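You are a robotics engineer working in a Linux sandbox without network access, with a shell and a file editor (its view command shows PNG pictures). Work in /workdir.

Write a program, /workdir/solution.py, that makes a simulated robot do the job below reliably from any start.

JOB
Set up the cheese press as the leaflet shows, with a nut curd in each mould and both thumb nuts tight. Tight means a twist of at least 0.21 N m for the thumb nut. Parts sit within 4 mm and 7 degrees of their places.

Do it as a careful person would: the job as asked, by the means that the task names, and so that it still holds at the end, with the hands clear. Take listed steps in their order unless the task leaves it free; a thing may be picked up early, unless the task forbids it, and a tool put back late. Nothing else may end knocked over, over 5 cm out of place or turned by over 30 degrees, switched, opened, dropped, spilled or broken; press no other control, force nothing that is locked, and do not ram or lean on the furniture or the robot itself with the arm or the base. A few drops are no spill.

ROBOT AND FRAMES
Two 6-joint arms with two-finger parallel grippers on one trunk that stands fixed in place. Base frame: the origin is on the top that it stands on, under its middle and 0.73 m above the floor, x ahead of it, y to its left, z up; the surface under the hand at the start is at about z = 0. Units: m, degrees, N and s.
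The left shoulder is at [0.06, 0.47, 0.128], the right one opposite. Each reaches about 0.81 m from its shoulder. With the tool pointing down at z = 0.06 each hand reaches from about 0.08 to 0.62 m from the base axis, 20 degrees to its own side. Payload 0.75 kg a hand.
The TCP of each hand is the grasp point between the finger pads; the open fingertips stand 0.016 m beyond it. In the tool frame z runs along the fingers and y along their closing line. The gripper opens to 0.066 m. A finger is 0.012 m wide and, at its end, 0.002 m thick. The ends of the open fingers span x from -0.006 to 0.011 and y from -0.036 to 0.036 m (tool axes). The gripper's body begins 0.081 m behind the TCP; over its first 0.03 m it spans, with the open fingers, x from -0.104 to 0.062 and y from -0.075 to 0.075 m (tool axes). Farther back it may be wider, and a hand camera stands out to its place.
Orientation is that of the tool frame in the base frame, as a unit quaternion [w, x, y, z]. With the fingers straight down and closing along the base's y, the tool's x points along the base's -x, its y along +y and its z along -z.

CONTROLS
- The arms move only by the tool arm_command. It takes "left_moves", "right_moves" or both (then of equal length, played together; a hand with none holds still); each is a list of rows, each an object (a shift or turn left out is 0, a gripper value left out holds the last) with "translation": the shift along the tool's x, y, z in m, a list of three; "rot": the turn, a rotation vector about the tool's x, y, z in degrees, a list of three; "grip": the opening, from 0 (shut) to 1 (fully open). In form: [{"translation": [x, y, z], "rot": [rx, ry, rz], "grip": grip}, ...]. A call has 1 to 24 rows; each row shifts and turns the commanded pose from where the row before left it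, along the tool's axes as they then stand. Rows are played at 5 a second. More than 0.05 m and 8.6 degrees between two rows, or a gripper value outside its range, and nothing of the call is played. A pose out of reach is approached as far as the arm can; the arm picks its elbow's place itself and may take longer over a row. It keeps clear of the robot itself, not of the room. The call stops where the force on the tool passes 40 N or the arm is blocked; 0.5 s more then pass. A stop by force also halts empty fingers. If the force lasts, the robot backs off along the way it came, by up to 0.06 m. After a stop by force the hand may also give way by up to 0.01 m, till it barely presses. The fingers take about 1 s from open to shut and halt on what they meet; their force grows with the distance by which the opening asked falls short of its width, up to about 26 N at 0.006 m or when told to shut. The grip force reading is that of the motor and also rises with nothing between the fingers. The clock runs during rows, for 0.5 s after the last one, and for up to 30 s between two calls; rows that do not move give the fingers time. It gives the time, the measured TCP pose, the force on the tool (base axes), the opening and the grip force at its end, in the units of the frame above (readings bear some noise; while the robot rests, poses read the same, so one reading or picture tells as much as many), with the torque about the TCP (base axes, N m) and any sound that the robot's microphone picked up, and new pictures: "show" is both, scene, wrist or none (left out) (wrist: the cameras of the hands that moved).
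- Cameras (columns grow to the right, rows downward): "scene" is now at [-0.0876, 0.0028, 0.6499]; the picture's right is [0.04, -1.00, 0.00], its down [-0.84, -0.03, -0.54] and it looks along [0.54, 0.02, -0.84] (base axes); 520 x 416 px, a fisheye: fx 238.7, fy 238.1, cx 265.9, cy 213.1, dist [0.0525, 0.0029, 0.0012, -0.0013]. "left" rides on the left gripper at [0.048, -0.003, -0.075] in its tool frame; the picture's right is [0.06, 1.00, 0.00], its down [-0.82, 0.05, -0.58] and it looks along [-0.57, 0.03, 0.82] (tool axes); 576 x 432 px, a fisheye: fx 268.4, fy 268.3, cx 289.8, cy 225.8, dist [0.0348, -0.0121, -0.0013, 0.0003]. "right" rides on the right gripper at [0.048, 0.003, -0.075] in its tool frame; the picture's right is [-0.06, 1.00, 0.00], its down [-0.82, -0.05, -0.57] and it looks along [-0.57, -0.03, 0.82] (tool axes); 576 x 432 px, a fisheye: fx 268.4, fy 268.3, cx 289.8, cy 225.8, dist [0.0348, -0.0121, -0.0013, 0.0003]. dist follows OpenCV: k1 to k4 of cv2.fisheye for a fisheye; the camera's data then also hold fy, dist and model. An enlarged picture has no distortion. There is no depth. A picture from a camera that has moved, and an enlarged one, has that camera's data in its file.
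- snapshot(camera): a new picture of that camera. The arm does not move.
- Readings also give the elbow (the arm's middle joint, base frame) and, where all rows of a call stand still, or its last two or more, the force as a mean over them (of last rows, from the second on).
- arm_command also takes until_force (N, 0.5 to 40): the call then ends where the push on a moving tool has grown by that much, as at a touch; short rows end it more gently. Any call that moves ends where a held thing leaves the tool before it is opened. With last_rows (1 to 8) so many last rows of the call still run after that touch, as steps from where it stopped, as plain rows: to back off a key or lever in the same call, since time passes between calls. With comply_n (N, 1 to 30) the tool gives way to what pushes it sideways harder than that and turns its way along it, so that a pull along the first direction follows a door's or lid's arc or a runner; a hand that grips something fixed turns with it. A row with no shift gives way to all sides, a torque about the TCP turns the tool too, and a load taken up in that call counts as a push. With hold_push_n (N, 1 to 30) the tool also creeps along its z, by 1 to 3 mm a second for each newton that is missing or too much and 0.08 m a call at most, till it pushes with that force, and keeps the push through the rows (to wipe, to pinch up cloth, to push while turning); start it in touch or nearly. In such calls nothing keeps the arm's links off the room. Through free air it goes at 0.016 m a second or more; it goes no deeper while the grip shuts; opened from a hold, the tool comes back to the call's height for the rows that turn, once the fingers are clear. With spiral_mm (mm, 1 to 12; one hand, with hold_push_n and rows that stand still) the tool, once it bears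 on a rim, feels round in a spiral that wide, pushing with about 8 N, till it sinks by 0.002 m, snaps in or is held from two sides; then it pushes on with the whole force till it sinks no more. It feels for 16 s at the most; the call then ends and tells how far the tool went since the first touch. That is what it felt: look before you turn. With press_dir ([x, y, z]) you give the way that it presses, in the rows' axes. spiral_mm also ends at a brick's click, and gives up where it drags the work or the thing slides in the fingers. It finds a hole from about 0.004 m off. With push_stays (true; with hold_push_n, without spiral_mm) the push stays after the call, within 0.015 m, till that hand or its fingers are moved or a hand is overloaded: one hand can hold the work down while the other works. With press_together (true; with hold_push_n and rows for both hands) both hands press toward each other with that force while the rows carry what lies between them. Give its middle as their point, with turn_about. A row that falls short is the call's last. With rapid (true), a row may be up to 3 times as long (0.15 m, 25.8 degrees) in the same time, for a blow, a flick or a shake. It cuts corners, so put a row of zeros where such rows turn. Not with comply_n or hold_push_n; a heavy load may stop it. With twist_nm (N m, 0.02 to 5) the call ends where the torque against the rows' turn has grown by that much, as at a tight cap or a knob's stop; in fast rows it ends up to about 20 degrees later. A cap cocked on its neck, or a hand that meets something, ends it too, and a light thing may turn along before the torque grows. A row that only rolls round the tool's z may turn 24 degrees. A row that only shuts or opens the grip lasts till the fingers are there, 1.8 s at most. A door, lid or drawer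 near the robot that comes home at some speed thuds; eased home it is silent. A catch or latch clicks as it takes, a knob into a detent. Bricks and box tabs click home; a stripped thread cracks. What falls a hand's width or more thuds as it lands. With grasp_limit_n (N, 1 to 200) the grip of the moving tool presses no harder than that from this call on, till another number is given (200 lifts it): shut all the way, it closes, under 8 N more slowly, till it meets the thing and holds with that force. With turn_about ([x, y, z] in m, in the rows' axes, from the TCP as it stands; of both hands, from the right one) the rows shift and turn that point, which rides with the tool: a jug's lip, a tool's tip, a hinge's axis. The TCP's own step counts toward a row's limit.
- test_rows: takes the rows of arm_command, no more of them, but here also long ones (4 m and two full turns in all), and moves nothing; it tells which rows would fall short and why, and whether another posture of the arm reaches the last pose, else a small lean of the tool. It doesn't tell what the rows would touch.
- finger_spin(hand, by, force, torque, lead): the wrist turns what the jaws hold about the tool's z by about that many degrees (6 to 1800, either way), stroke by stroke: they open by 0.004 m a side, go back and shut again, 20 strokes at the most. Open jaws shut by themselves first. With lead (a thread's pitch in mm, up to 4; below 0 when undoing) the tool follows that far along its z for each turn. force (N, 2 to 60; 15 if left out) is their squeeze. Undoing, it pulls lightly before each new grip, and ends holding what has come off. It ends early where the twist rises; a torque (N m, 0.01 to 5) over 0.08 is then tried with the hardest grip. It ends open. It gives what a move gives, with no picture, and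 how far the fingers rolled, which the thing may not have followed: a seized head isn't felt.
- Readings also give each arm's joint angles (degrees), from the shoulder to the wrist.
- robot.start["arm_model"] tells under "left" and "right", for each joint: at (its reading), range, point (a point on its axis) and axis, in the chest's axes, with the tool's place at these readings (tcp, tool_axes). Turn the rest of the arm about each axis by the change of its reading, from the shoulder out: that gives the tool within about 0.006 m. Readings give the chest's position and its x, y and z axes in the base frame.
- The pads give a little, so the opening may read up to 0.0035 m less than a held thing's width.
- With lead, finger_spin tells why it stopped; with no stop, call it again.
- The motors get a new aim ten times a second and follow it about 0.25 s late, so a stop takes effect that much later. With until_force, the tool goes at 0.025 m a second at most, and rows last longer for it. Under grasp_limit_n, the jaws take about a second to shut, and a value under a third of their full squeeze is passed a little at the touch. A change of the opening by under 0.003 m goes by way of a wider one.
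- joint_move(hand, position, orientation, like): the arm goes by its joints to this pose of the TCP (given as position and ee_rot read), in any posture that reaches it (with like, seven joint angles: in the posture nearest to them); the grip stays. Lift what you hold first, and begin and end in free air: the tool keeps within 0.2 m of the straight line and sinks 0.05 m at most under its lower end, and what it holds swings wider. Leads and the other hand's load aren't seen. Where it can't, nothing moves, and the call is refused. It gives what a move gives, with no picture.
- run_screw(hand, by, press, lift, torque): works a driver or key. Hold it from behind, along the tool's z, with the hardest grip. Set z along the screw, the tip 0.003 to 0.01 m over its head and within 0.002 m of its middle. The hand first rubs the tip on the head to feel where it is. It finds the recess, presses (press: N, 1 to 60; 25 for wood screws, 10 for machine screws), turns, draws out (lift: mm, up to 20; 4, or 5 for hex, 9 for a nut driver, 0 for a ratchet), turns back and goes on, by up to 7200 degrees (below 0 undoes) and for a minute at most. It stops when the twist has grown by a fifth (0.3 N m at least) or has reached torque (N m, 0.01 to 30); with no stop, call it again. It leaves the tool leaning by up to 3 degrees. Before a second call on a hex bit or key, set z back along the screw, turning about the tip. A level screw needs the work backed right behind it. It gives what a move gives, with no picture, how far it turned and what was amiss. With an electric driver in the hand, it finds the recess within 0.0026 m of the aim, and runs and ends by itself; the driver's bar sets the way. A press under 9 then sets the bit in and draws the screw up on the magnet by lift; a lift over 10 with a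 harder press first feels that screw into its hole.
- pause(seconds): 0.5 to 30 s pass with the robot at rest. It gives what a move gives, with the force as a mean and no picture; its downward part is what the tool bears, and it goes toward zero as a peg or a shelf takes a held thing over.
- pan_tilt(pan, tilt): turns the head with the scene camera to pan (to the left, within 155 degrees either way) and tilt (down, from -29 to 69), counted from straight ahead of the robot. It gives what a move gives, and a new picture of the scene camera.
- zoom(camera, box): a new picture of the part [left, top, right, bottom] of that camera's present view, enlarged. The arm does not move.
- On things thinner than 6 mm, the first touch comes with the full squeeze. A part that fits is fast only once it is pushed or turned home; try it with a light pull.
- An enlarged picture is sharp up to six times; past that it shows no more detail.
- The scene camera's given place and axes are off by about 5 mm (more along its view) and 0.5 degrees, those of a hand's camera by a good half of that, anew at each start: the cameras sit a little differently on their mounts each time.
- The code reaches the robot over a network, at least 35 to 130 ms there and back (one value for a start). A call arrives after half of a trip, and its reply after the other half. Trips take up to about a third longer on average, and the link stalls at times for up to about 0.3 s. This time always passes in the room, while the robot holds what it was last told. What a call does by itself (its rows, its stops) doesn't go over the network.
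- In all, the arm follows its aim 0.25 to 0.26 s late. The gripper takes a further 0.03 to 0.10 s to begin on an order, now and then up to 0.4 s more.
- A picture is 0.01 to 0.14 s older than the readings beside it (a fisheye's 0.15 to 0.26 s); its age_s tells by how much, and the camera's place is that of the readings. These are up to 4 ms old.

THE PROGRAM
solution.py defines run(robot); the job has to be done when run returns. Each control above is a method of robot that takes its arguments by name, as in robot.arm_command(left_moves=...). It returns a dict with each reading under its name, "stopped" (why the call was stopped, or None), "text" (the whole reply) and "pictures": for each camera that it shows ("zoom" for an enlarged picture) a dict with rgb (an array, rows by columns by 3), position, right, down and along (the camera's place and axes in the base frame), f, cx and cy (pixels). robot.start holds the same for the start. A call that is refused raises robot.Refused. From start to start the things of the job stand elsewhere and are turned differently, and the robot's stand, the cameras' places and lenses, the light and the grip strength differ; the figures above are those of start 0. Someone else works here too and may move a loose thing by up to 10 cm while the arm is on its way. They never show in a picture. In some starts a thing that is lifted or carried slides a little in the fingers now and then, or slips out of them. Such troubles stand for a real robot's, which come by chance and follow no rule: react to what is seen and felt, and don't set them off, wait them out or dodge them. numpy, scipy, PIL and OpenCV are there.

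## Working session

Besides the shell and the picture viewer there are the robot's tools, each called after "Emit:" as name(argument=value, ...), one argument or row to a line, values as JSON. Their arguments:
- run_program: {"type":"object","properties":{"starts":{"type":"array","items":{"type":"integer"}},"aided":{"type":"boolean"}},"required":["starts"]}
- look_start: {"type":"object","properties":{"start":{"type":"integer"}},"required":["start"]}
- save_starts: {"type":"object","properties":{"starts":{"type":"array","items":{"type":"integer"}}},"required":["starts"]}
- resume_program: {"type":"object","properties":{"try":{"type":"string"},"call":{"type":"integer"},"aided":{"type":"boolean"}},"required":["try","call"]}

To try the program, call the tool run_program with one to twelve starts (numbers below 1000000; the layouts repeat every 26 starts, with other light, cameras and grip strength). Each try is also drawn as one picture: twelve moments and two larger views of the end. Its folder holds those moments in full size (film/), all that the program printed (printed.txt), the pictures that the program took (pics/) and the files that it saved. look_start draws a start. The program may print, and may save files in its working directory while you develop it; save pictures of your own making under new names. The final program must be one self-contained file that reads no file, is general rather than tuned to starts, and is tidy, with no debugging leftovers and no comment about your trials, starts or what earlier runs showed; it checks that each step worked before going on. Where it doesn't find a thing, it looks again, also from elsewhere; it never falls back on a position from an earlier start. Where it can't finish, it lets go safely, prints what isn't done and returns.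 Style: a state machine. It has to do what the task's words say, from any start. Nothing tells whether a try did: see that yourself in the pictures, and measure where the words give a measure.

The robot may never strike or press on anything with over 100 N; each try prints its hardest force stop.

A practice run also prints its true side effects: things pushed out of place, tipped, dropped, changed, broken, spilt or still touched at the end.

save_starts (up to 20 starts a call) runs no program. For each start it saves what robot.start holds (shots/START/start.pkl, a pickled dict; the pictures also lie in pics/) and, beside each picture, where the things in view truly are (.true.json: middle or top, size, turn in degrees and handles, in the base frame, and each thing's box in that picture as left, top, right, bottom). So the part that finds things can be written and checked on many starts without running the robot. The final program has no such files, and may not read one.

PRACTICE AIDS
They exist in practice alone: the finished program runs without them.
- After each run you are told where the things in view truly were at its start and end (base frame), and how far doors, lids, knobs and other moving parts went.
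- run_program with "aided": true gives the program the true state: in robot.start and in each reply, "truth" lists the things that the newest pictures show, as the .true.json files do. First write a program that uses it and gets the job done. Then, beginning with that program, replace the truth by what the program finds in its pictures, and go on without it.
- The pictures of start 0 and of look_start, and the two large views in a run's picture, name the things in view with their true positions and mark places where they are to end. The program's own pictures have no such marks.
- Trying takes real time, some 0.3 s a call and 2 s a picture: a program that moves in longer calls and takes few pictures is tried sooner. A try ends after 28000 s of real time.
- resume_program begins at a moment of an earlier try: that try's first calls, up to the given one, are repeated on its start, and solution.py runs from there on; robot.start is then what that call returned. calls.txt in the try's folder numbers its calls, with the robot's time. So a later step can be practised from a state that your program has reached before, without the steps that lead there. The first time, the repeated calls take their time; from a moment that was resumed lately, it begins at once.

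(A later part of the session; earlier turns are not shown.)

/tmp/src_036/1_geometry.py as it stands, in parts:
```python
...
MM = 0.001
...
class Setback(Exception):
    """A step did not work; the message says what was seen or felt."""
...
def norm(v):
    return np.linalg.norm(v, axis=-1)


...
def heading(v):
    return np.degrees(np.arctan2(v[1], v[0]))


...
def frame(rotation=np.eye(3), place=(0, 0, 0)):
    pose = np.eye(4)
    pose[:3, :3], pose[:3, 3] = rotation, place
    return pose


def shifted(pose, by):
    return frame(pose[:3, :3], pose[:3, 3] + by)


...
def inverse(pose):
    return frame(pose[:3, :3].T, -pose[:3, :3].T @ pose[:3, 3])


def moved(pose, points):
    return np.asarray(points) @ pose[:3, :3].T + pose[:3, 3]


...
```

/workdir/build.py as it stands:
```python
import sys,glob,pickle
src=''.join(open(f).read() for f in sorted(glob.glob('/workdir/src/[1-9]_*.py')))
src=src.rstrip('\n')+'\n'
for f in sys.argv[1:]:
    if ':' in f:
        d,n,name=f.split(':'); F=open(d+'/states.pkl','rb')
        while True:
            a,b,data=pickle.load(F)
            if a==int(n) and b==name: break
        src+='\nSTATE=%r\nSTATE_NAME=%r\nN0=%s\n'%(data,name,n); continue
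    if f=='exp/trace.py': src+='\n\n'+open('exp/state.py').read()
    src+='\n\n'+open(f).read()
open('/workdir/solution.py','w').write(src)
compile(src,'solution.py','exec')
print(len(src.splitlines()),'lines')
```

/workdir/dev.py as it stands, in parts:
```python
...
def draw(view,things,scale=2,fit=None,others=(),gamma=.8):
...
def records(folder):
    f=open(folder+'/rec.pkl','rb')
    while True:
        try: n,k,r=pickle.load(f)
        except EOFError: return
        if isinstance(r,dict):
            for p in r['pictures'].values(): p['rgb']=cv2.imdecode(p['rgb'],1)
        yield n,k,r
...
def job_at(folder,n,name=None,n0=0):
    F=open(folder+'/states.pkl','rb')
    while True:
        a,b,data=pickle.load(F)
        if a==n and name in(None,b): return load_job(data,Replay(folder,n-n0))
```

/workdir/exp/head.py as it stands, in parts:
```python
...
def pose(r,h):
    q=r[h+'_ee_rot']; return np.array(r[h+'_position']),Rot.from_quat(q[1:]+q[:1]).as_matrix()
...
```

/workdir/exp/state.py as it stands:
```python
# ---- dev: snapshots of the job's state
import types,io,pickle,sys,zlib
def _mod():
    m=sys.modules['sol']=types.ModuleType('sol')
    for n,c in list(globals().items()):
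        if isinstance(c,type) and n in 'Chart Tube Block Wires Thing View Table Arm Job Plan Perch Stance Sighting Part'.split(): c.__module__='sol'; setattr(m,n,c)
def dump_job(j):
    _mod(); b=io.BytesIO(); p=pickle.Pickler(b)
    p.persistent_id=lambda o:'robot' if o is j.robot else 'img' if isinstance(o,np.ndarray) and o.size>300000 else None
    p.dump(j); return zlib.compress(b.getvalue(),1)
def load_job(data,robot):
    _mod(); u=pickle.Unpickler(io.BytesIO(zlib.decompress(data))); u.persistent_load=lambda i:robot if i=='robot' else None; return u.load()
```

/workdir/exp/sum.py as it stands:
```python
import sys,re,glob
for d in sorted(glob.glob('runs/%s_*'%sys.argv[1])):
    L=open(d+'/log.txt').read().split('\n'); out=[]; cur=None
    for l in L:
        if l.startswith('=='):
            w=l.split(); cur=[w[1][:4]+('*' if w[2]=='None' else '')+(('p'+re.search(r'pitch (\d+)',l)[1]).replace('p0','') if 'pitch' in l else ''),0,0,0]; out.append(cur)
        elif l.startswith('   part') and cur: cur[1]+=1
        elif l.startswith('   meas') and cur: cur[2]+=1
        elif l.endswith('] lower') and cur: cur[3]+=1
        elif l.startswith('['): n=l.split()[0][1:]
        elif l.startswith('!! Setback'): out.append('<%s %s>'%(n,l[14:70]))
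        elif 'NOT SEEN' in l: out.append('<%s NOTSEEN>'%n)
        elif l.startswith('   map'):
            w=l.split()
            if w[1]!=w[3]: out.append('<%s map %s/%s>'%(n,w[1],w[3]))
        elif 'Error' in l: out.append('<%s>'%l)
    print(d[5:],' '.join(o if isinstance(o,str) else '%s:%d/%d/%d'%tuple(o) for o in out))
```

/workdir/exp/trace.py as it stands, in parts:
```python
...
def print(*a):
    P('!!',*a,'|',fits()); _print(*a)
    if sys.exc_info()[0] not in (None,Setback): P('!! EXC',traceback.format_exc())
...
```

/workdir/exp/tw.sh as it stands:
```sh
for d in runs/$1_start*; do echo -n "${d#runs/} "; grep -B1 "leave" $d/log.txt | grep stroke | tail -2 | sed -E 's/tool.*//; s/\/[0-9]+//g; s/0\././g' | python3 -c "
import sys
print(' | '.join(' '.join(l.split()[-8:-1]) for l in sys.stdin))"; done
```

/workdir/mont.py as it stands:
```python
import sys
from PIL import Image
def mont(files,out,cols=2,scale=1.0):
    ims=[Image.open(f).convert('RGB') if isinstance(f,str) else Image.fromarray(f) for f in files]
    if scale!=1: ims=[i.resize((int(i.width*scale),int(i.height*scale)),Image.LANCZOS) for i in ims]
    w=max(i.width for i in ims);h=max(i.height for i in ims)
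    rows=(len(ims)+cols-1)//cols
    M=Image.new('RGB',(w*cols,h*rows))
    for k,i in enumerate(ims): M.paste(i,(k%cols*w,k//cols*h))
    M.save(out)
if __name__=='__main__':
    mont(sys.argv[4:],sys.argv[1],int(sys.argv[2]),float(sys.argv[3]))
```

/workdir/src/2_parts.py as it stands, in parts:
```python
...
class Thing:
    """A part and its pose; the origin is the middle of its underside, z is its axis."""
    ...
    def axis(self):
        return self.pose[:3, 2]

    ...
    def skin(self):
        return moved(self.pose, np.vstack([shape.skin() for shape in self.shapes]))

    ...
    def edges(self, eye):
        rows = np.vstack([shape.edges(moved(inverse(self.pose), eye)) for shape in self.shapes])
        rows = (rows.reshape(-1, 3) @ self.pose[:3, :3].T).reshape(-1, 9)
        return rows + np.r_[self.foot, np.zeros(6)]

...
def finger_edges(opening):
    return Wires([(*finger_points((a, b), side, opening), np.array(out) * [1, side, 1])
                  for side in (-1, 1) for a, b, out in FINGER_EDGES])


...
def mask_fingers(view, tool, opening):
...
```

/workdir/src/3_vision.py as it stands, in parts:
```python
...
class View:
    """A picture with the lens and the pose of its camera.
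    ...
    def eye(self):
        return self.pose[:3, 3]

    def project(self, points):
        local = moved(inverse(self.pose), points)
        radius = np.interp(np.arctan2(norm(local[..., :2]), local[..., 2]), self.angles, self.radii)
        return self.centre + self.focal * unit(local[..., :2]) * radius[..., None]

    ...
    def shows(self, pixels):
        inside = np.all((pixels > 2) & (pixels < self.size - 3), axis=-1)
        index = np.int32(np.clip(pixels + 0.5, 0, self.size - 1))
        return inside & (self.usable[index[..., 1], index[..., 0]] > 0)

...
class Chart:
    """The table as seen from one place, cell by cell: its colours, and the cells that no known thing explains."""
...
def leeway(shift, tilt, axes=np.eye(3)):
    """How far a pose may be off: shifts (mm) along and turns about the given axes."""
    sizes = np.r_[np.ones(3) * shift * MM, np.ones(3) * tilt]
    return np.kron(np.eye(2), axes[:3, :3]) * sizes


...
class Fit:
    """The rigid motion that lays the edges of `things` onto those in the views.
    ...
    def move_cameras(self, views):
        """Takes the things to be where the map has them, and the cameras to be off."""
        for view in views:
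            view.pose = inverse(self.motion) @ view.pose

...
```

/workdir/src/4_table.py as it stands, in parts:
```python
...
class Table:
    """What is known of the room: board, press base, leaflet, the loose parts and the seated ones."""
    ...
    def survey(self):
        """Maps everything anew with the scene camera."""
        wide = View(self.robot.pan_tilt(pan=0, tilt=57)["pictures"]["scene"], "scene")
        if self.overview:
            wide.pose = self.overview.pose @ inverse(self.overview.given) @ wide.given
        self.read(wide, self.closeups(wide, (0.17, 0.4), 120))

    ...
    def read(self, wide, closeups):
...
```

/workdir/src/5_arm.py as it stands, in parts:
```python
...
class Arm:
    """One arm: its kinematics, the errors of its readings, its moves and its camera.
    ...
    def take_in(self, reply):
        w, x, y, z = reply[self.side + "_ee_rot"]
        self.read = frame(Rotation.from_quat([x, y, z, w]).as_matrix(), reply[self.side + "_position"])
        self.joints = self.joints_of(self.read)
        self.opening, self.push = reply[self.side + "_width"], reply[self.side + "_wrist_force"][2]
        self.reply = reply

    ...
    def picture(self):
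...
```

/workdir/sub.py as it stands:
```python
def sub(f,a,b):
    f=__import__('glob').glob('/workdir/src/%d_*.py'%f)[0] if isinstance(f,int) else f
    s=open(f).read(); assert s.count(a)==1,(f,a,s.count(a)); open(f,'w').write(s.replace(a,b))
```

View /workdir/v/a.png

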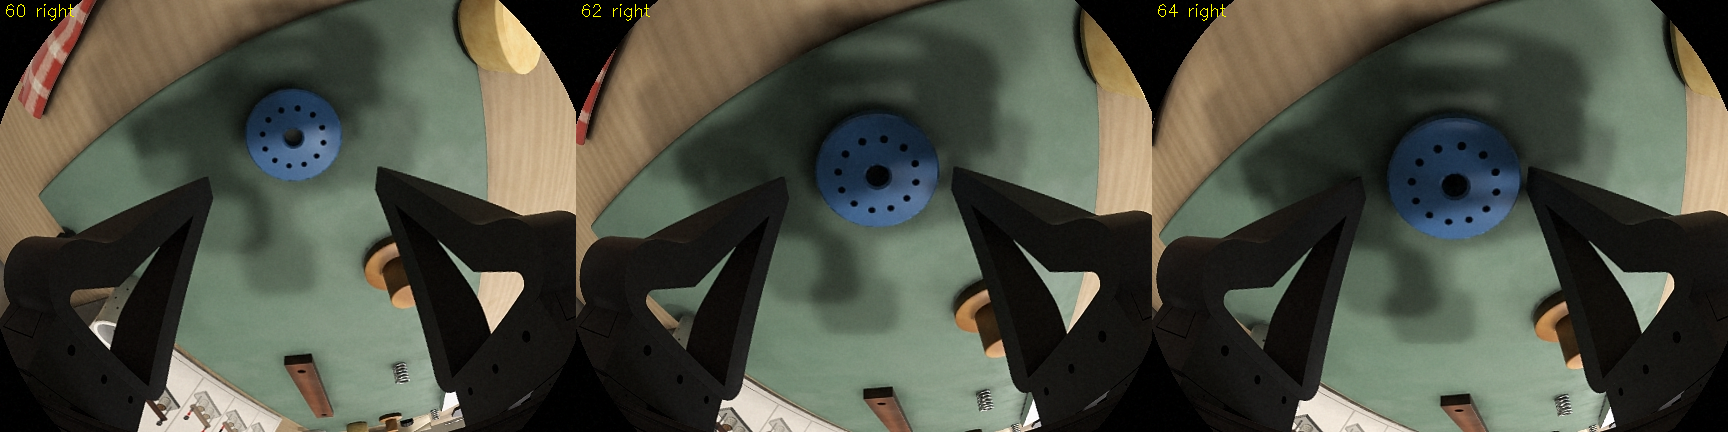

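```bash
cd /workdir && cat > exp/mnt.py <<'EOF'
# mount calibration over runs
exec(open('dev.py').read())
ims=[]
for d in sorted(sum((glob.glob('runs/%s*'%a) for a in sys.argv[1:]),[])):
    if not os.path.exists(d+'/rec.pkl'): continue
    R=records(d); start=next(R)[2]; rb=type('R',(),{'start':start}); 
    if 'arm_model' not in start or start['clock']>1: continue
    arms={s:Arm(rb,s) for s in('left','right')}; out=[]
    for n,k,r in R:
        if n=='arm_command':
            for s in arms:
                if s+'_moves' in k: arms[s].take_in(r)
        if n=='snapshot':
            a=arms[k['camera']]; view=View(r['pictures'][a.side],a.side)
            a.robot=type('R',(),{'snapshot':lambda **k:r})
            _i=Fit.__init__; L=[]
            def ini(s,*p,**q): _i(s,*p,**q); L.append(s)
            Fit.__init__=ini
            try: v=a.picture()
            except Setback as e: out.append(str(e))
            else:
                dm=(a.mount-inverse(a.read)@view.pose)[:3,3]*1000
                out.append('%s %.2f/%d %s'%(a.side[0],L[-1].support,L[-1].count,dm.round(1)))
                if norm(dm)>7.5:
                    view.pose=a.mount; ims.append(draw(view,[Thing('fingers',np.eye(4),[finger_edges(a.opening)])],2))
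            Fit.__init__=_i
            if len(out)==2: break
    print(d[5:],*out)
if ims: cv2.imwrite('v/a.png',np.hstack(ims[-1:])[...,::-1])
EOF
python3 exp/mnt.py 044 042 036 035 032
```

```text
032_start104 l 0.93/110 [-0.1  1.5 -0.4] r 0.96/109 [-2.6 -1.5 -1.7]
032_start105 l 0.92/109 [ 2.   2.7 -0.3] r 0.96/110 [-0.7 -1.2  0.8]
032_start106 l 0.93/110 [0.6 2.8 0.7] r 0.93/110 [-1.  -1.6  0. ]
032_start107 l 0.93/110 [-1.   3.8  2.5] r 0.89/110 [ 2.6 -2.  -0.9]
032_start108 l 0.94/109 [ 2.7  1.2 -2.7] r 0.96/111 [ 2.5 -4.2  0.2]
032_start109 l 0.97/108 [-0.6  1.5 -3.8] r 0.96/111 [ 0.8 -3.   0.2]
032_start110 l 0.91/110 [2.1 0.3 0.1] r 0.98/112 [-0.9 -3.4  3.3]
032_start111 l 0.94/109 [-1.5 -0.7  0.1] r 0.94/108 [ 2.2 -3.9 -3.3]
032_start112 l 0.95/110 [-0.6  5.5  1.9] r 0.91/108 [-2.1 -1.4 -4.9]
032_start113 l 0.93/111 [-3.3  1.1  2.9] r 0.97/110 [-5.3 -1.8  0.4]
032_start114 l 0.92/110 [ 2.3  2.1 -1. ] r 0.87/111 [-0.7  3.2 -0.5]
032_start116 l 0.95/109 [-2.3  1.6  0.2] r 0.95/109 [ 1.1  2.6 -0. ]
035_start132 l 0.94/107 [ 1.   3.3 -3.3] r 0.94/110 [-0.1 -2.6 -0.4]
035_start134 l 0.98/109 [-1.1  3.9 -2.2] r 0.94/110 [ 1.1 -3.6 -0.5]
035_start135 l 0.94/111 [-0.1  0.9  1.5] r 0.97/110 [-1.7 -1.6 -0.9]
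035_start136 l 0.91/109 [ 0.9  1.5 -3.4] r 0.97/107 [ 3.  -3.1 -4.6]
035_start138 l 0.95/110 [-1.3  2.6 -1.4] r 0.91/110 [-1.9  0.2  0.6]
035_start139 l 0.89/109 [ 0.9 -1.6 -2.9] r 0.93/111 [-1.9  2.3  1.5]
035_start141 l 0.92/110 [-1.9  2.3 -0.7] r 0.92/112 [-1.1  4.2  6.3]
035_start142 l 0.93/109 [-0.3  1.9 -1.8] r 0.91/111 [-1.2 -4.   5.6]
042_start39 l 0.95/108 [-2.1  0.5 -4.2] r 0.92/108 [ 3.5  0.5 -3.5]
042_start40 l 0.94/110 [ 1.9 -2.2  0.2] r 0.96/110 [-2.8 -3.3  2.4]
042_start41 l 0.98/110 [-2.4  2.6 -1.4] r 0.91/109 [-0.5 -1.7 -2.6]
042_start42 l 0.97/112 [-0.3  2.   3.2] r 0.94/111 [-1.3 -1.   2.6]
042_start43 l 0.95/112 [-2.6  5.2  4.7] r 0.97/107 [ 0.9 -2.3 -4.3]
042_start44 l 0.93/112 [-1.2  3.   3. ] r 0.98/111 [-0.5  1.6  3.1]
042_start45 l 0.94/109 [ 1.2  3.2 -1.9] r 0.96/110 [ 0.3 -2.1  0.8]
042_start46 l 0.96/110 [-3.2  2.9 -1.9] r 0.95/109 [ 3.5  1.7 -1.9]
042_start47 l 0.96/110 [-0.5  0.2  4.4] r 0.95/112 [-3.7 -4.   3.1]
042_start48 l 0.92/113 [-3.4 -2.1  4.2] r 0.90/110 [-0.5  2.9 -1.1]
042_start49 l 0.96/110 [-1.9 -0.2 -2.8] r 0.95/110 [-3.2 -1.4  0.4]
042_start50 l 0.91/109 [-2.8  2.1 -3.3] r 0.95/109 [ 4.1 -3.1 -2.2]
044_start118 l 0.93/111 [0.  0.8 2.1] r 0.95/110 [-1.4 -5.8  0.2]
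044_start156 l 0.94/109 [-1.6  0.1 -1.8] r 0.95/110 [ 1.4 -0.1  1.5]
044_start157 l 0.94/110 [-1.5  1.6  0. ] r 0.97/111 [-1.4 -2.5  4.2]
044_start158 l 0.92/109 [ 2.1  3.6 -1.8] r 0.95/113 [-6.4  1.3  5.5]
044_start159 l 0.90/107 [-1.2  2.8 -5.3] r 0.90/111 [-0.5 -1.2  2. ]
044_start160 l 0.95/110 [3.7 2.2 0.1] r 0.98/111 [-6.1 -0.3  0.6]
044_start161 l 0.97/110 [1.6 1.7 2.5] r 0.97/111 [-0.7 -2.9  1.9]
044_start162 l 0.89/110 [-0.9  1.  -1.8] r 0.95/112 [-2.  -1.3  3.6]
044_start163 l 0.93/109 [1.7 0.2 0.4] r 0.94/106 [ 5.2  1.4 -5.5]
044_start25 l 0.95/108 [ 4.8 -0.7 -1.6] r 0.97/108 [ 2.5 -3.1 -3.4]
044_start66 l 0.95/111 [-0.9  2.4 -0.9] r 0.87/113 [-1.2 -7.7  7.8]
044_start92 l 0.88/111 [-1.2  1.4  4.2] r 0.95/111 [-1.2 -2.   2.6]
```

View /workdir/v/a.png

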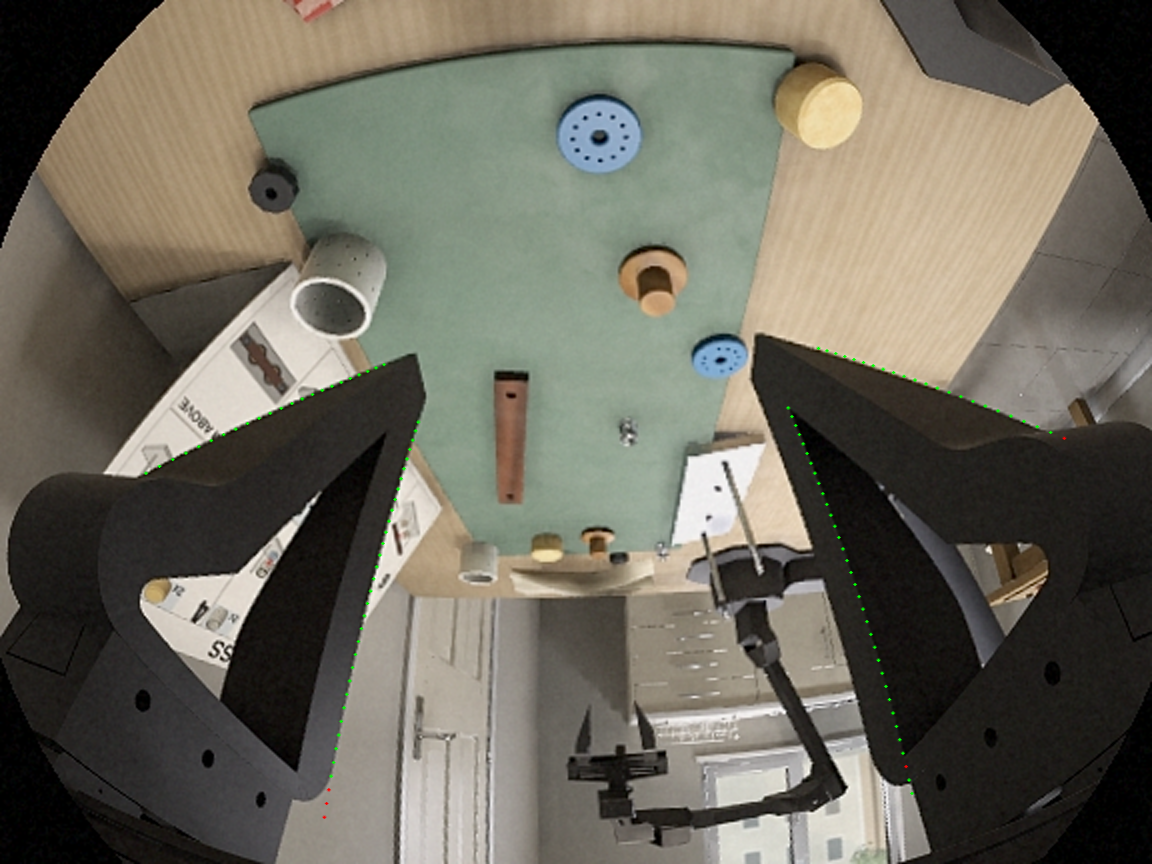

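```bash
cd /workdir && cat > exp/mnt2.py <<'EOF'
exec(open('dev.py').read())
rnd=np.random.default_rng(1); V=[]
for d in sorted(sum((glob.glob('runs/%s*'%a) for a in sys.argv[1:]),[])):
    R=records(d); start=next(R)[2]; rb=type('R',(),{'start':start}); 
    arms={s:Arm(rb,s) for s in('left','right')}; c=0
    for n,k,r in R:
        if n=='arm_command':
            for s in arms:
                if s+'_moves' in k: arms[s].take_in(r)
        if n=='snapshot':
            a=arms[k['camera']]; view=View(r['pictures'][a.side],a.side); view.pose=inverse(a.read)@view.pose
            V.append((d[5:]+a.side[0],view,Thing('fingers',np.eye(4),[finger_edges(a.opening)]))); c+=1
            if c==2: break
def cal(view,f,starts,floor):
    v=copy.copy(view)
    if floor: v.image=np.maximum(v.image,np.percentile(v.image,floor))
    fit=Fit([v],[f],leeway(3,.1),v.eye,starts=starts); return inverse(fit.motion)@v.pose,fit.support
ways=[(40,0),(400,0),(40,33),(400,33)]; bad={w:[] for w in ways}; sup={w:[] for w in ways}; dev={w:[] for w in ways}
for name,view,f in V:
    true,s=cal(view,f,2000,0)
    if '66' in name: print(name,s,(true-view.pose)[:3,3]*1000)
    for k in range(12):
        v=copy.copy(view); v.pose=shifted(true,rnd.normal(size=3)*3*MM) if k else view.pose
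        for w in ways:
            p,s=cal(v,f,*w); e=norm((p-true)[:3,3])*1000
            if e>1.5: bad[w].append((name,round(e,1),round(s,2)))
            else: sup[w].append(s); dev[w].append(e)
for w in ways: print(w,len(bad[w]),'of',len(V)*12,'min sup %.2f'%min(sup[w]),'dev %.2f max %.2f'%(np.mean(dev[w]),max(dev[w])),bad[w][:5])
EOF
python3 exp/mnt2.py 044 042 035
```

```text
044_start66l 0.9498151068528695 [-0.89  2.43 -0.92]
044_start66r 0.8731286484711895 [-1.25 -7.72  7.82]
(40, 0) 10 of 768 min sup 0.87 dev 0.07 max 0.21 [('035_start132l', np.float64(10.3), 0.58), ('035_start135r', np.float64(6.5), 0.59), ('042_start41r', np.float64(6.6), 0.55), ('042_start44l', np.float64(11.0), 0.62), ('042_start48r', np.float64(5.9), 0.52)]
(400, 0) 2 of 768 min sup 0.87 dev 0.07 max 0.21 [('042_start41r', np.float64(10.7), 0.76), ('044_start66r', np.float64(6.3), 0.76)]
(40, 33) 15 of 768 min sup 0.85 dev 0.26 max 0.57 [('035_start135r', np.float64(3.7), 0.73), ('042_start48r', np.float64(3.3), 0.65), ('044_start160r', np.float64(3.8), 0.73), ('044_start66r', np.float64(11.5), 0.88), ('044_start66r', np.float64(11.2), 0.8)]
(400, 33) 13 of 768 min sup 0.85 dev 0.26 max 0.57 [('044_start160r', np.float64(3.6), 0.72), ('044_start66r', np.float64(11.5), 0.88), ('044_start66r', np.float64(11.2), 0.8), ('044_start66r', np.float64(11.2), 0.8), ('044_start66r', np.float64(2.4), 0.68)]
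```

```bash
cd /workdir && cat > /tmp/m.py <<'EOF'
import sys; sys.argv=['','044_start66']
exec(open('exp/mnt2.py').read().split('ways=')[0])
name,view,f=V[1]; seen=[]; ims=[]
for k in range(300):
    v=copy.copy(view); v.pose=shifted(view.pose,rnd.normal(size=3)*5*MM)
    fit=Fit([v],[f],leeway(2,.1),v.eye,starts=10); p=inverse(fit.motion)@v.pose; d=(p-view.pose)[:3,3]*1000
    if fit.support>.7 and all(norm(d-o)>1 for o in seen):
        seen.append(d); print(d,fit.support,fit.count); v.pose=p
        if fit.support>.85: ims.append(draw(v,[f],1.5))
cv2.imwrite('v/a.png',np.hstack(ims[:2])[...,::-1])
EOF
python3 /tmp/m.py
```

```text
[-1.87 -2.16  6.16] 0.791740206966449 112
[-1.25 -7.75  7.78] 0.8786219730800627 112
[ 2.16 -4.5  -2.58] 0.8867038033790076 107
[ 6.5   4.19 -6.81] 0.7071856720649253 105
[ 4.43 -6.5  -9.43] 0.7203867738551117 104
[ 3.89 -6.08 -7.74] 0.7495559034767616 105
[-1.05 -2.21 11.03] 0.7447494759341228 112
[ 3.54 -5.76 -6.53] 0.7341909297449917 107
```

View /workdir/v/a.png

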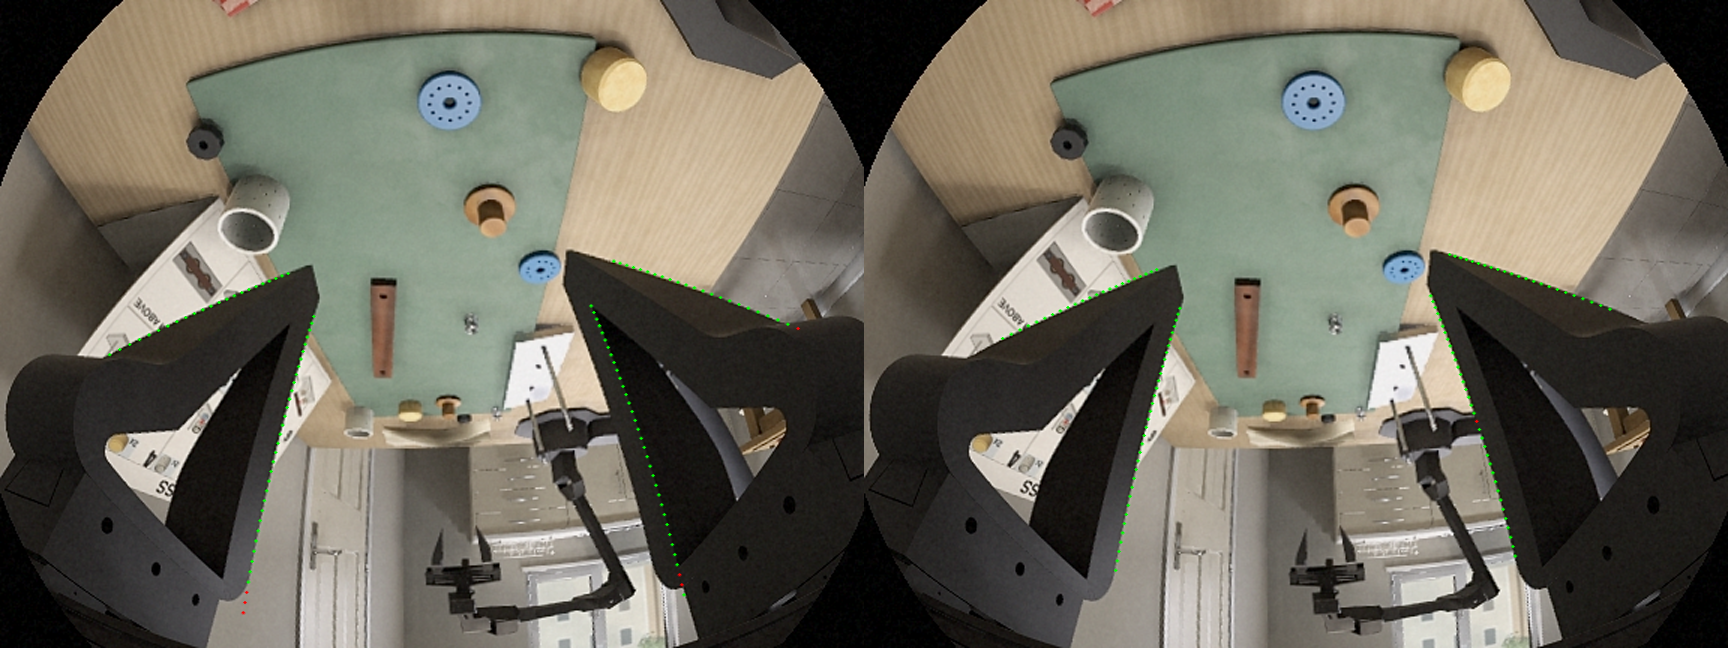

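```bash
cd /workdir && cat > /tmp/m.py <<'EOF'
import sys; sys.argv=['','044','042','035','032']
exec(open('exp/mnt2.py').read().split('def cal')[0])
def cal(view,f,starts,floor):
    v=copy.copy(view); w=copy.copy(view)
    w.image=np.maximum(v.image,floor*v.image.mean()) if floor>0 else np.float32(v.image.mean(2,keepdims=True)>-floor*v.image.mean())*np.float32([255,255,255])
    Fit([w],[f],leeway(3,.1),v.eye,starts=starts).move_cameras([v])
    fit=Fit([v],[f],leeway(.5,.1),v.eye); return inverse(fit.motion)@v.pose,fit.support
ways=[(400,.6),(400,.8),(400,1.),(400,-.7),(1000,.8)]; bad={w:[] for w in ways}; sup={w:[] for w in ways}; dev={w:[] for w in ways}
print([round(v.image.mean()) for _,v,_ in V][::8])
for name,view,f in V:
    v=copy.copy(view)
    if '66r' in name: v.pose=shifted(v.pose,np.array([2.16,-4.5,-2.58])*MM)
    true=inverse(Fit([v],[f],leeway(1 if '66r' in name else 3,.1),v.eye,starts=400).motion)@v.pose
    for k in range(10):
        v=copy.copy(view); v.pose=shifted(true,rnd.normal(size=3)*3*MM) if k else view.pose
        for w in ways:
            p,s=cal(v,f,*w); e=float(norm((p-true)[:3,3])*1000)
            if e>1.5: bad[w].append((name,k,round(float(norm((v.pose-true)[:3,3])*1000)),round(e,1),round(s,2)))
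            else: sup[w].append(s); dev[w].append(e)
for w in ways: print(w,len(bad[w]),'of',len(V)*10,'min sup %.2f'%min(sup[w]),'dev %.2f max %.2f'%(np.mean(dev[w]),max(dev[w])),bad[w][:5])
EOF
timeout 570 python3 /tmp/m.py
```

```text
[91, 78, 88, 84, 86, 83, 91, 116, 99, 83, 111]
(400, 0.6) 0 of 880 min sup 0.90 dev 0.16 max 0.50 []
(400, 0.8) 0 of 880 min sup 0.90 dev 0.20 max 0.51 []
(400, 1.0) 0 of 880 min sup 0.89 dev 0.24 max 0.51 []
(400, -0.7) 0 of 880 min sup 0.88 dev 0.23 max 0.53 []
(1000, 0.8) 0 of 880 min sup 0.90 dev 0.20 max 0.51 []
```

```bash
cd /workdir && cat > /tmp/e.py <<'EOF'
from sub import sub
sub(5,'''            fingers = Thing("fingers", self.read, [finger_edges(self.opening)])
            fit = Fit([view], [fingers], leeway(3, 0.1), view.eye)
            if fit.support < 0.6:
                raise Setback(f"the {self.side} camera does not show its fingers clearly")
            self.mount, self.green = inverse(fit.motion @ self.read) @ view.pose, Chart(view).views[0].green
        view.pose = self.tool @ self.mount
        mask_fingers(view, self.tool, self.opening)
        return view
''','''            self.calibrate(view)
        view.pose = self.tool @ self.mount
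        mask_fingers(view, self.tool, self.opening)
        return view

    def calibrate(self, view):
        """Finds where the camera sits on the hand: from the fingers' dark silhouette, then from their sharp edges."""
        fingers, silhouette = Thing("fingers", self.read, [finger_edges(self.opening)]), copy.copy(view)
        silhouette.image = np.maximum(view.image, 0.7 * view.image.mean())
        Fit([silhouette], [fingers], leeway(3, 0.1), view.eye, starts=400).move_cameras([view])
        fit = Fit([view], [fingers], leeway(0.5, 0.1), view.eye)
        if fit.support < 0.7:
            raise Setback(f"the {self.side} camera does not show its fingers clearly")
        self.mount, self.green = inverse(fit.motion @ self.read) @ view.pose, Chart(view).views[0].green
''')
EOF
PYTHONPATH=. python3 /tmp/e.py
grep "survey$" runs/044_start159/log.txt | tail -12 | tr '\n' ' '
cat > exp/bs5.py <<'EOF'
# draw the press as mapped after given surveys: python3 exp/bs5.py RUN CALLS
exec(open('dev.py').read())
ims=[]
_fp=Table.fit_press
def fp(s,c,g):
    r=_fp(s,c,g); print(' press %.2f'%r.score,r.thing.foot*1000,np.degrees(r.thing.axis[:2]),heading(r.thing.pose[:3,0])); return r
Table.fit_press=fp
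for n in sys.argv[2:]:
    j=job_at(sys.argv[1],int(n),'survey'); t=j.table; print(n,t.base.foot*1000,np.degrees(t.base.axis[:2]),heading(t.base.pose[:3,0]))
    try: j.survey()
    except Setback as e: print(e)
    print(' nuts',[moved(inverse(t.base.pose),p.foot)*1000 for p in t.press if p.kind=='nut'],t.doubtful)
    vs=sorted(t.chart.views,key=lambda v:-v.shows(v.project(t.base.skin())).sum())[:2]
    ims.append(np.vstack([draw(v,t.press,1) for v in vs]))
cv2.imwrite('v/a.png',np.hstack(ims)[...,::-1])
EOF
python3 exp/bs5.py runs/044_start159 $(grep "survey$" runs/044_start159/log.txt | tr -d '[' | awk '$1>900 && $1<1050 {print $1}')
```

```text
[826 1073s] survey [870 1128s] survey [916 1216s] survey [997 1343s] survey [1044 1396s] survey [1064 1439s] survey [1078 1449s] survey [1089 1454s] survey [1100 1461s] survey [1111 1468s] survey [1122 1474s] survey [1133 1480s] survey 916 [ 240.54 -112.62    8.48] [-0.76  0.01] 9.186006495769478
 press 0.78 [ 239.76 -112.26    8.48] [-0.76  0.02] 9.13752679420322
 nuts [array([ 98.3 ,   0.06, 134.92]), array([-98.66,   0.18, 126.59])] set()
997 [ 239.76 -112.23    8.48] [-0.76  0.02] 9.059084844532633
 press 0.65 [ 238.39 -112.74    8.48] [-0.76  0.05] 8.835137150659223
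 nuts [array([ 91.53,   0.57, 128.59]), array([-92.13,  -0.2 , 127.21])] set()
1044 [ 237.72 -113.25    8.48] [-0.76  0.08] 8.473701656852164
 press 0.41 [ 234.95 -111.49    8.48] [-0.76  0.2 ] 8.777599245625256
 press 0.47 [ 241.77 -110.97    8.87] [-0.54  0.07] 8.766758763617684
 nuts [array([ 70.11,   2.21, 135.06])] {('nut', -1)}
```

View /workdir/v/a.png

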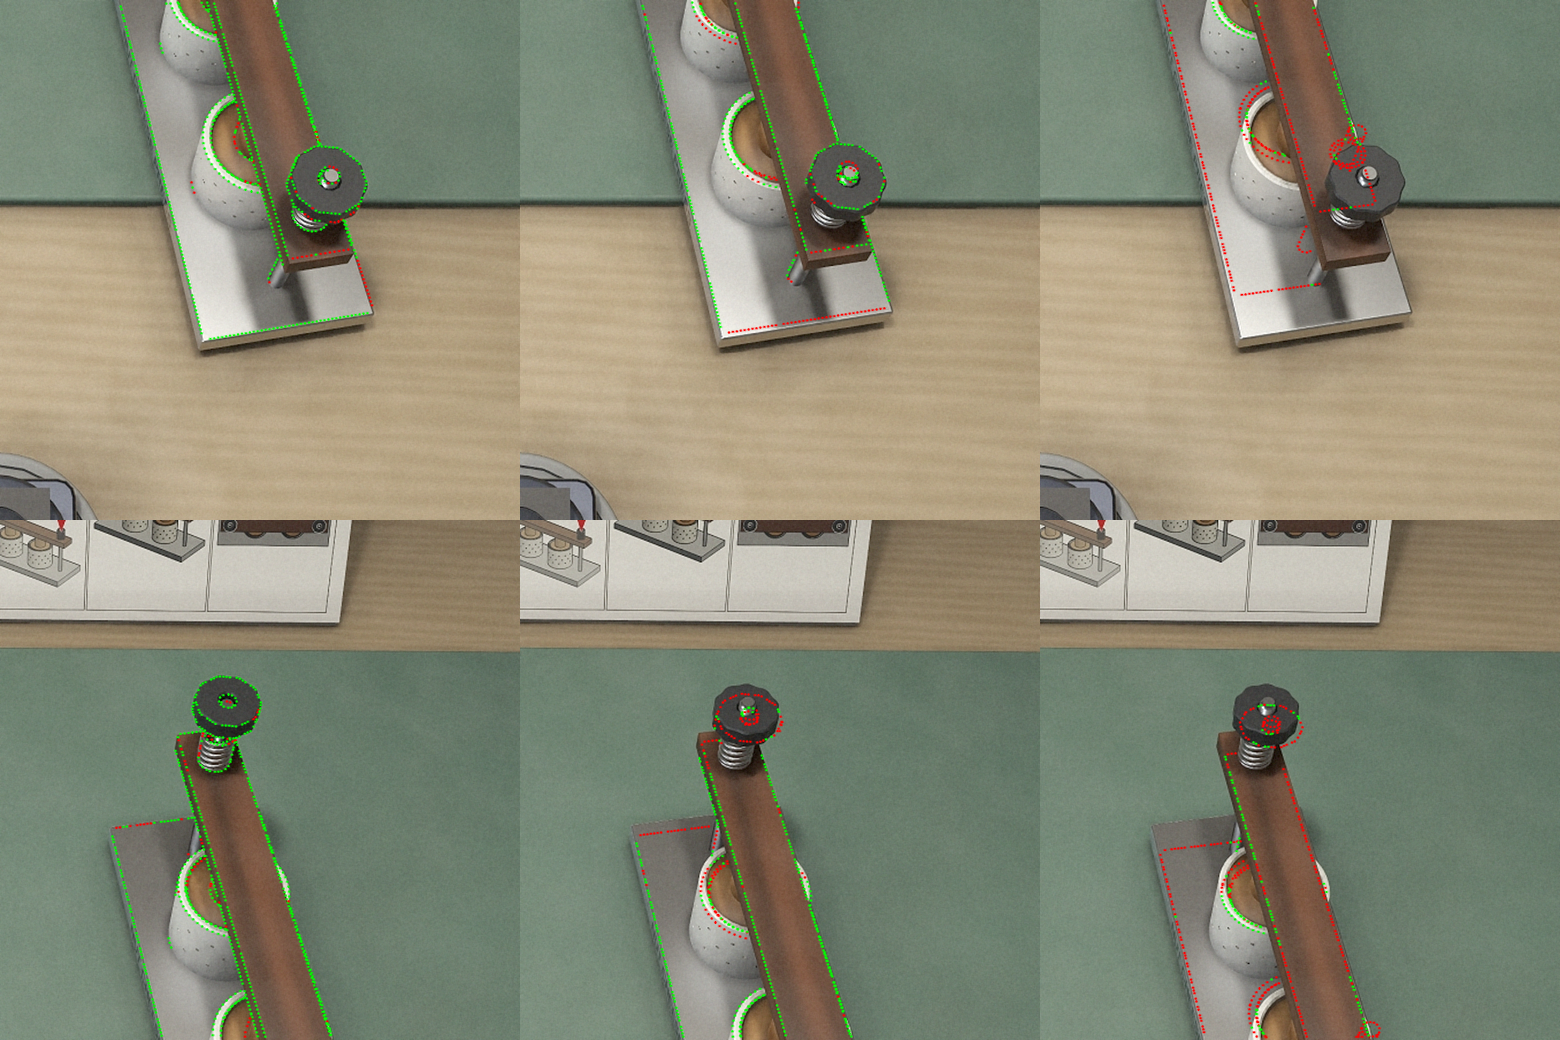

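```bash
cd /workdir && sed -n 1,100p src/1_geometry.py; grep -B12 -A3 "falls short" runs/044_start163/log.txt | cut -c1-260
```

```text
"""Sets up the nut cheese press: discs, moulds, curds, followers, cross bar, springs, thumb nuts.

The scene camera maps the table. The arms' readings are some degrees off, so each picture of a
hand's camera is fitted to that map, which tells where the hand truly is, and the part between the
fingers is measured in the same way. A state machine (class Job) takes the parts in the leaflet's
order and checks each step. Lengths are in m, angles in degrees, poses are 4 x 4 matrices.
"""
import contextlib
import copy
import itertools
from collections import Counter, namedtuple

import cv2
import numpy as np
from scipy import ndimage
from scipy.optimize import linprog
from scipy.spatial import cKDTree
from scipy.spatial.transform import Rotation

MM = 0.001
X, Y, Z = np.eye(3)


class Setback(Exception):
    """A step did not work; the message says what was seen or felt."""


# ---------------------------------------------------------------- geometry

def norm(v):
    return np.linalg.norm(v, axis=-1)


def unit(v):
    v = np.asarray(v, float)
    return v / np.maximum(norm(v), 1e-12)[..., None]


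def wrap(angle):
    return (angle + 180.0) % 360.0 - 180.0


def heading(v):
    return np.degrees(np.arctan2(v[1], v[0]))


def angle_between(a, b):
    return np.degrees(np.arctan2(norm(np.cross(a, b)), np.dot(a, b)))


def turn(vector):
    """The rotation matrix of a rotation vector."""
    return cv2.Rodrigues(np.radians(np.asarray(vector, float)))[0]


def turn_vector(matrix):
    return Rotation.from_matrix(matrix[:3, :3]).as_rotvec(degrees=True)


def swing(a, b):
    """The shortest rotation that takes direction a to direction b."""
    axis = np.cross(unit(a), unit(b))
    return turn(unit(axis if norm(axis) > 1e-9 else np.cross(a, [0.6, 0.8, 0])) * angle_between(a, b))


def frame(rotation=np.eye(3), place=(0, 0, 0)):
    pose = np.eye(4)
    pose[:3, :3], pose[:3, 3] = rotation, place
    return pose


def shifted(pose, by):
    return frame(pose[:3, :3], pose[:3, 3] + by)


def about(rotation, pivot):
    return frame(rotation, pivot - rotation @ pivot)


def inverse(pose):
    return frame(pose[:3, :3].T, -pose[:3, :3].T @ pose[:3, 3])


def moved(pose, points):
    return np.asarray(points) @ pose[:3, :3].T + pose[:3, 3]


def ring(count):
    angles = np.arange(count) * 2 * np.pi / count
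    return np.stack([np.cos(angles), np.sin(angles), 0 * angles], 1)


def ramp(value, zero, one):
    return np.clip((value - zero) / (one - zero), 0, 1)


# ---------------------------------------------------------------- shapes
# A shape gives its visible edges as rows of point, step along the edge and outward direction
# (zero at a crease), tells which sight lines it blocks, and has points on its skin.

      lower rel [ 0.3 -0.3 32.1] tilt [ 0.1 -0.2] F [0.1, 0.6, 2.9]
      lower rel [-0.2 -0.6 30.9] tilt [ 0.1 -0.2] F [1.7, 1.7, 2.5]
      lower rel [ 0.4 -0.5 28.4] tilt [ 0.  -0.1] F [0.8, 0.8, 3.8]
   end 288 rel [ 0.  -0.4 28.2] tilt [ 0.5 -0.1] held [ 2.1 -0.2 32.9] all:0.80/355[0.,-0.1,0.5] curd:0.76/69[-0.1,-0.1,0.2]
[288 411s] release
[289 412s] leave
[290 414s] survey
   seat {('curd', -1)} OK base:0.77/564[-0.,0.,-0.] curd:62/43 c88 mould:90/160 c99 mould:84/272 c90 disc:94/17 c94 disc:00/0 c50 [('m-1', -43.7, -0.4, 16.0), ('d1', 41.4, 0.1, 16.0), ('d-1', -42.0, 0.1, 16.0)]
   map 8 of 8 []
== curd ('curd', 1) right cost 12.5 at [ 191.7 -391.6    4.4] tilt 19 pitch 30 x -7 spot None
[301 421s] reach
      TEXT 303 arm_command ["right hand out of reach, approached as far as the arm can: row 22 (row 22: the arm would meet the robot's body; short by 0.004 m and 1.0 degrees)"]
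!! Setback in reach: the right arm falls short of its aim | 
[303 438s] recover
[307 444s] survey
   seat set() OK base:0.77/563[-0.,0.,-0.] curd:68/42 c90 mould:90/160 c99 mould:83/272 c90 disc:95/17 c94 disc:00/0 c50 [('m-1', -43.7, -0.4, 16.0), ('d1', 41.4, 0.0, 16.0), ('d-1', -42.0, 0.1, 16.0)]
```

```bash
cd /workdir && cat > /tmp/e.py <<'EOF'
from sub import sub
sub(1,"    return frame(pose[:3, :3].T, -pose[:3, :3].T @ pose[:3, 3])","    return np.linalg.inv(pose)")
EOF
PYTHONPATH=. python3 /tmp/e.py; python3 exp/sum.py 044 | sed -E 's/ [a-z*]+(p[0-9]+)?:[345]\/[24]\/1//g; s/ perc:[045]\/0\/0//g' | cut -c1-300; bash exp/tw.sh 044; python3 build.py exp/trace.py; timeout 400 python3 -c "S=33;exec(open('exp/mock.py').read())" | tail -3
```

```text
044_start118 moul:0/0/0 <224 reach: the mould is no longer where it was | all:0.53/43> follp15:4/6/1 bar:4/10/3 nut:4/6/1 nutp15:7/2/1
044_start156 nut:8/2/1
044_start157 moul:0/0/0 <177 reach: the mould is no longer where it was | all:0.59/47> bar:4/4/2 spri:4/4/2 nut:6/4/1 nutp15:10/2/1
044_start158 disc:1/0/0 <13 reach: the disc is no longer where it was | all:0.60/337> bar:4/10/4 nut:8/2/1
044_start159 bar:4/6/3 nut:9/2/1 <1044 NOTSEEN> nutp58:0/0/0 <1056 reach: the nut is no longer where it was | all:0.43/361[> <1064 survey: the press base is not to be seen | base:0.12/193> <1078 survey: the press base is not to be seen | base:0.11/194> <1089 survey: the press base is not to be seen 
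044_start160 bar:4/4/2 nut:9/2/1
044_start161 bar:4/18/4 nutp15:8/4/1
044_start162 discp15:0/0/0 <52 reach: the disc is no longer where it was | all:0.71/362> nut:10/2/1
044_start163 curdp30:0/0/0 <301 reach: the right arm falls short of its aim | > bar:4/4/2 nut:9/2/1 perc:3/0/0
044_start25 nutp15:9/2/1 perc:3/0/0
044_start66 disc*:3/0/0 <57 reach: the fingers do not come down round the disc | > disc*:3/0/0 <78 reach: the fingers do not come down round the disc | > disc*:3/0/0 <99 reach: the fingers do not come down round the disc | > disc*:3/0/0 <120 reach: the fingers do not come down round the disc | > dis
044_start92 follp15:4/8/2 <569 NOTSEEN> <569 map 4/5> <581 NOTSEEN> <581 map 4/5> <581 NOTSEEN> <581 map 4/5> <581 NOTSEEN> <581 map 4/5> nut:3/6/1 nutp15:7/2/1
044_start118 stroke 1083 18:.56 2:.63 | 4:.32 4:.27 5:.37 3:.29 3:.31 5:.35 4:.35
044_start156 863 18:.11 18:.18 14:.23 9:.36 3:.35 3:.39 | 6:.31 5:.33 4:.30 4:.18 5:.32 5:.36 3:.35
044_start157 18:.12 18:.18 14:.26 7:.29 6:.31 5:.29 5:.43 | 5:.20 5:.24 10:.29 7:.30 6:.33 5:.29 5:.50
044_start158 stroke 900 18:.10 18:.20 13:.29 6:.32 5:.38 | 7:.29 6:.33 5:.28 5:.31 6:.27 6:.38 3:.42
044_start159 996 18:.12 18:.20 13:.34 4:.28 4:.37 3:.38 | 9:.32 5:.25 5:.32 5:.27 5:.28 6:.34 4:.35
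044_start160 stroke 737 18:.12 18:.23 10:.34 4:.34 4:.36 | 9:.28 6:.23 6:.27 7:.27 7:.28 6:.37 3:.35
044_start161 stroke 894 18:.14 18:.22 12:.31 6:.41 2:.39 | 8:.27 6:.26 6:.25 6:.29 5:.33 4:.29 4:.32
044_start162 stroke 754 18:.11 18:.15 18:.35 4:.37 3:.39 | 5:.25 5:.27 6:.29 5:.31 4:.31 4:.30 4:.32
044_start163 18:.05 18:.10 18:.17 16:.28 7:.33 5:.37 3:.37 | 6:.26 6:.34 4:.30 4:.32 5:.33 5:.36 4:.35
044_start25 stroke 815 18:.43 2:.44 2:.42 | 6:.30 6:.34 5:.33 5:.32 5:.36 4:.35 4:.44
044_start66 
044_start92 stroke 993 18:.35 4:.39 2:.44 | 9:.27 7:.23 7:.28 7:.29 6:.32 5:.35 4:.35
2087 lines
The press is set up and both thumb nuts are tight.
```

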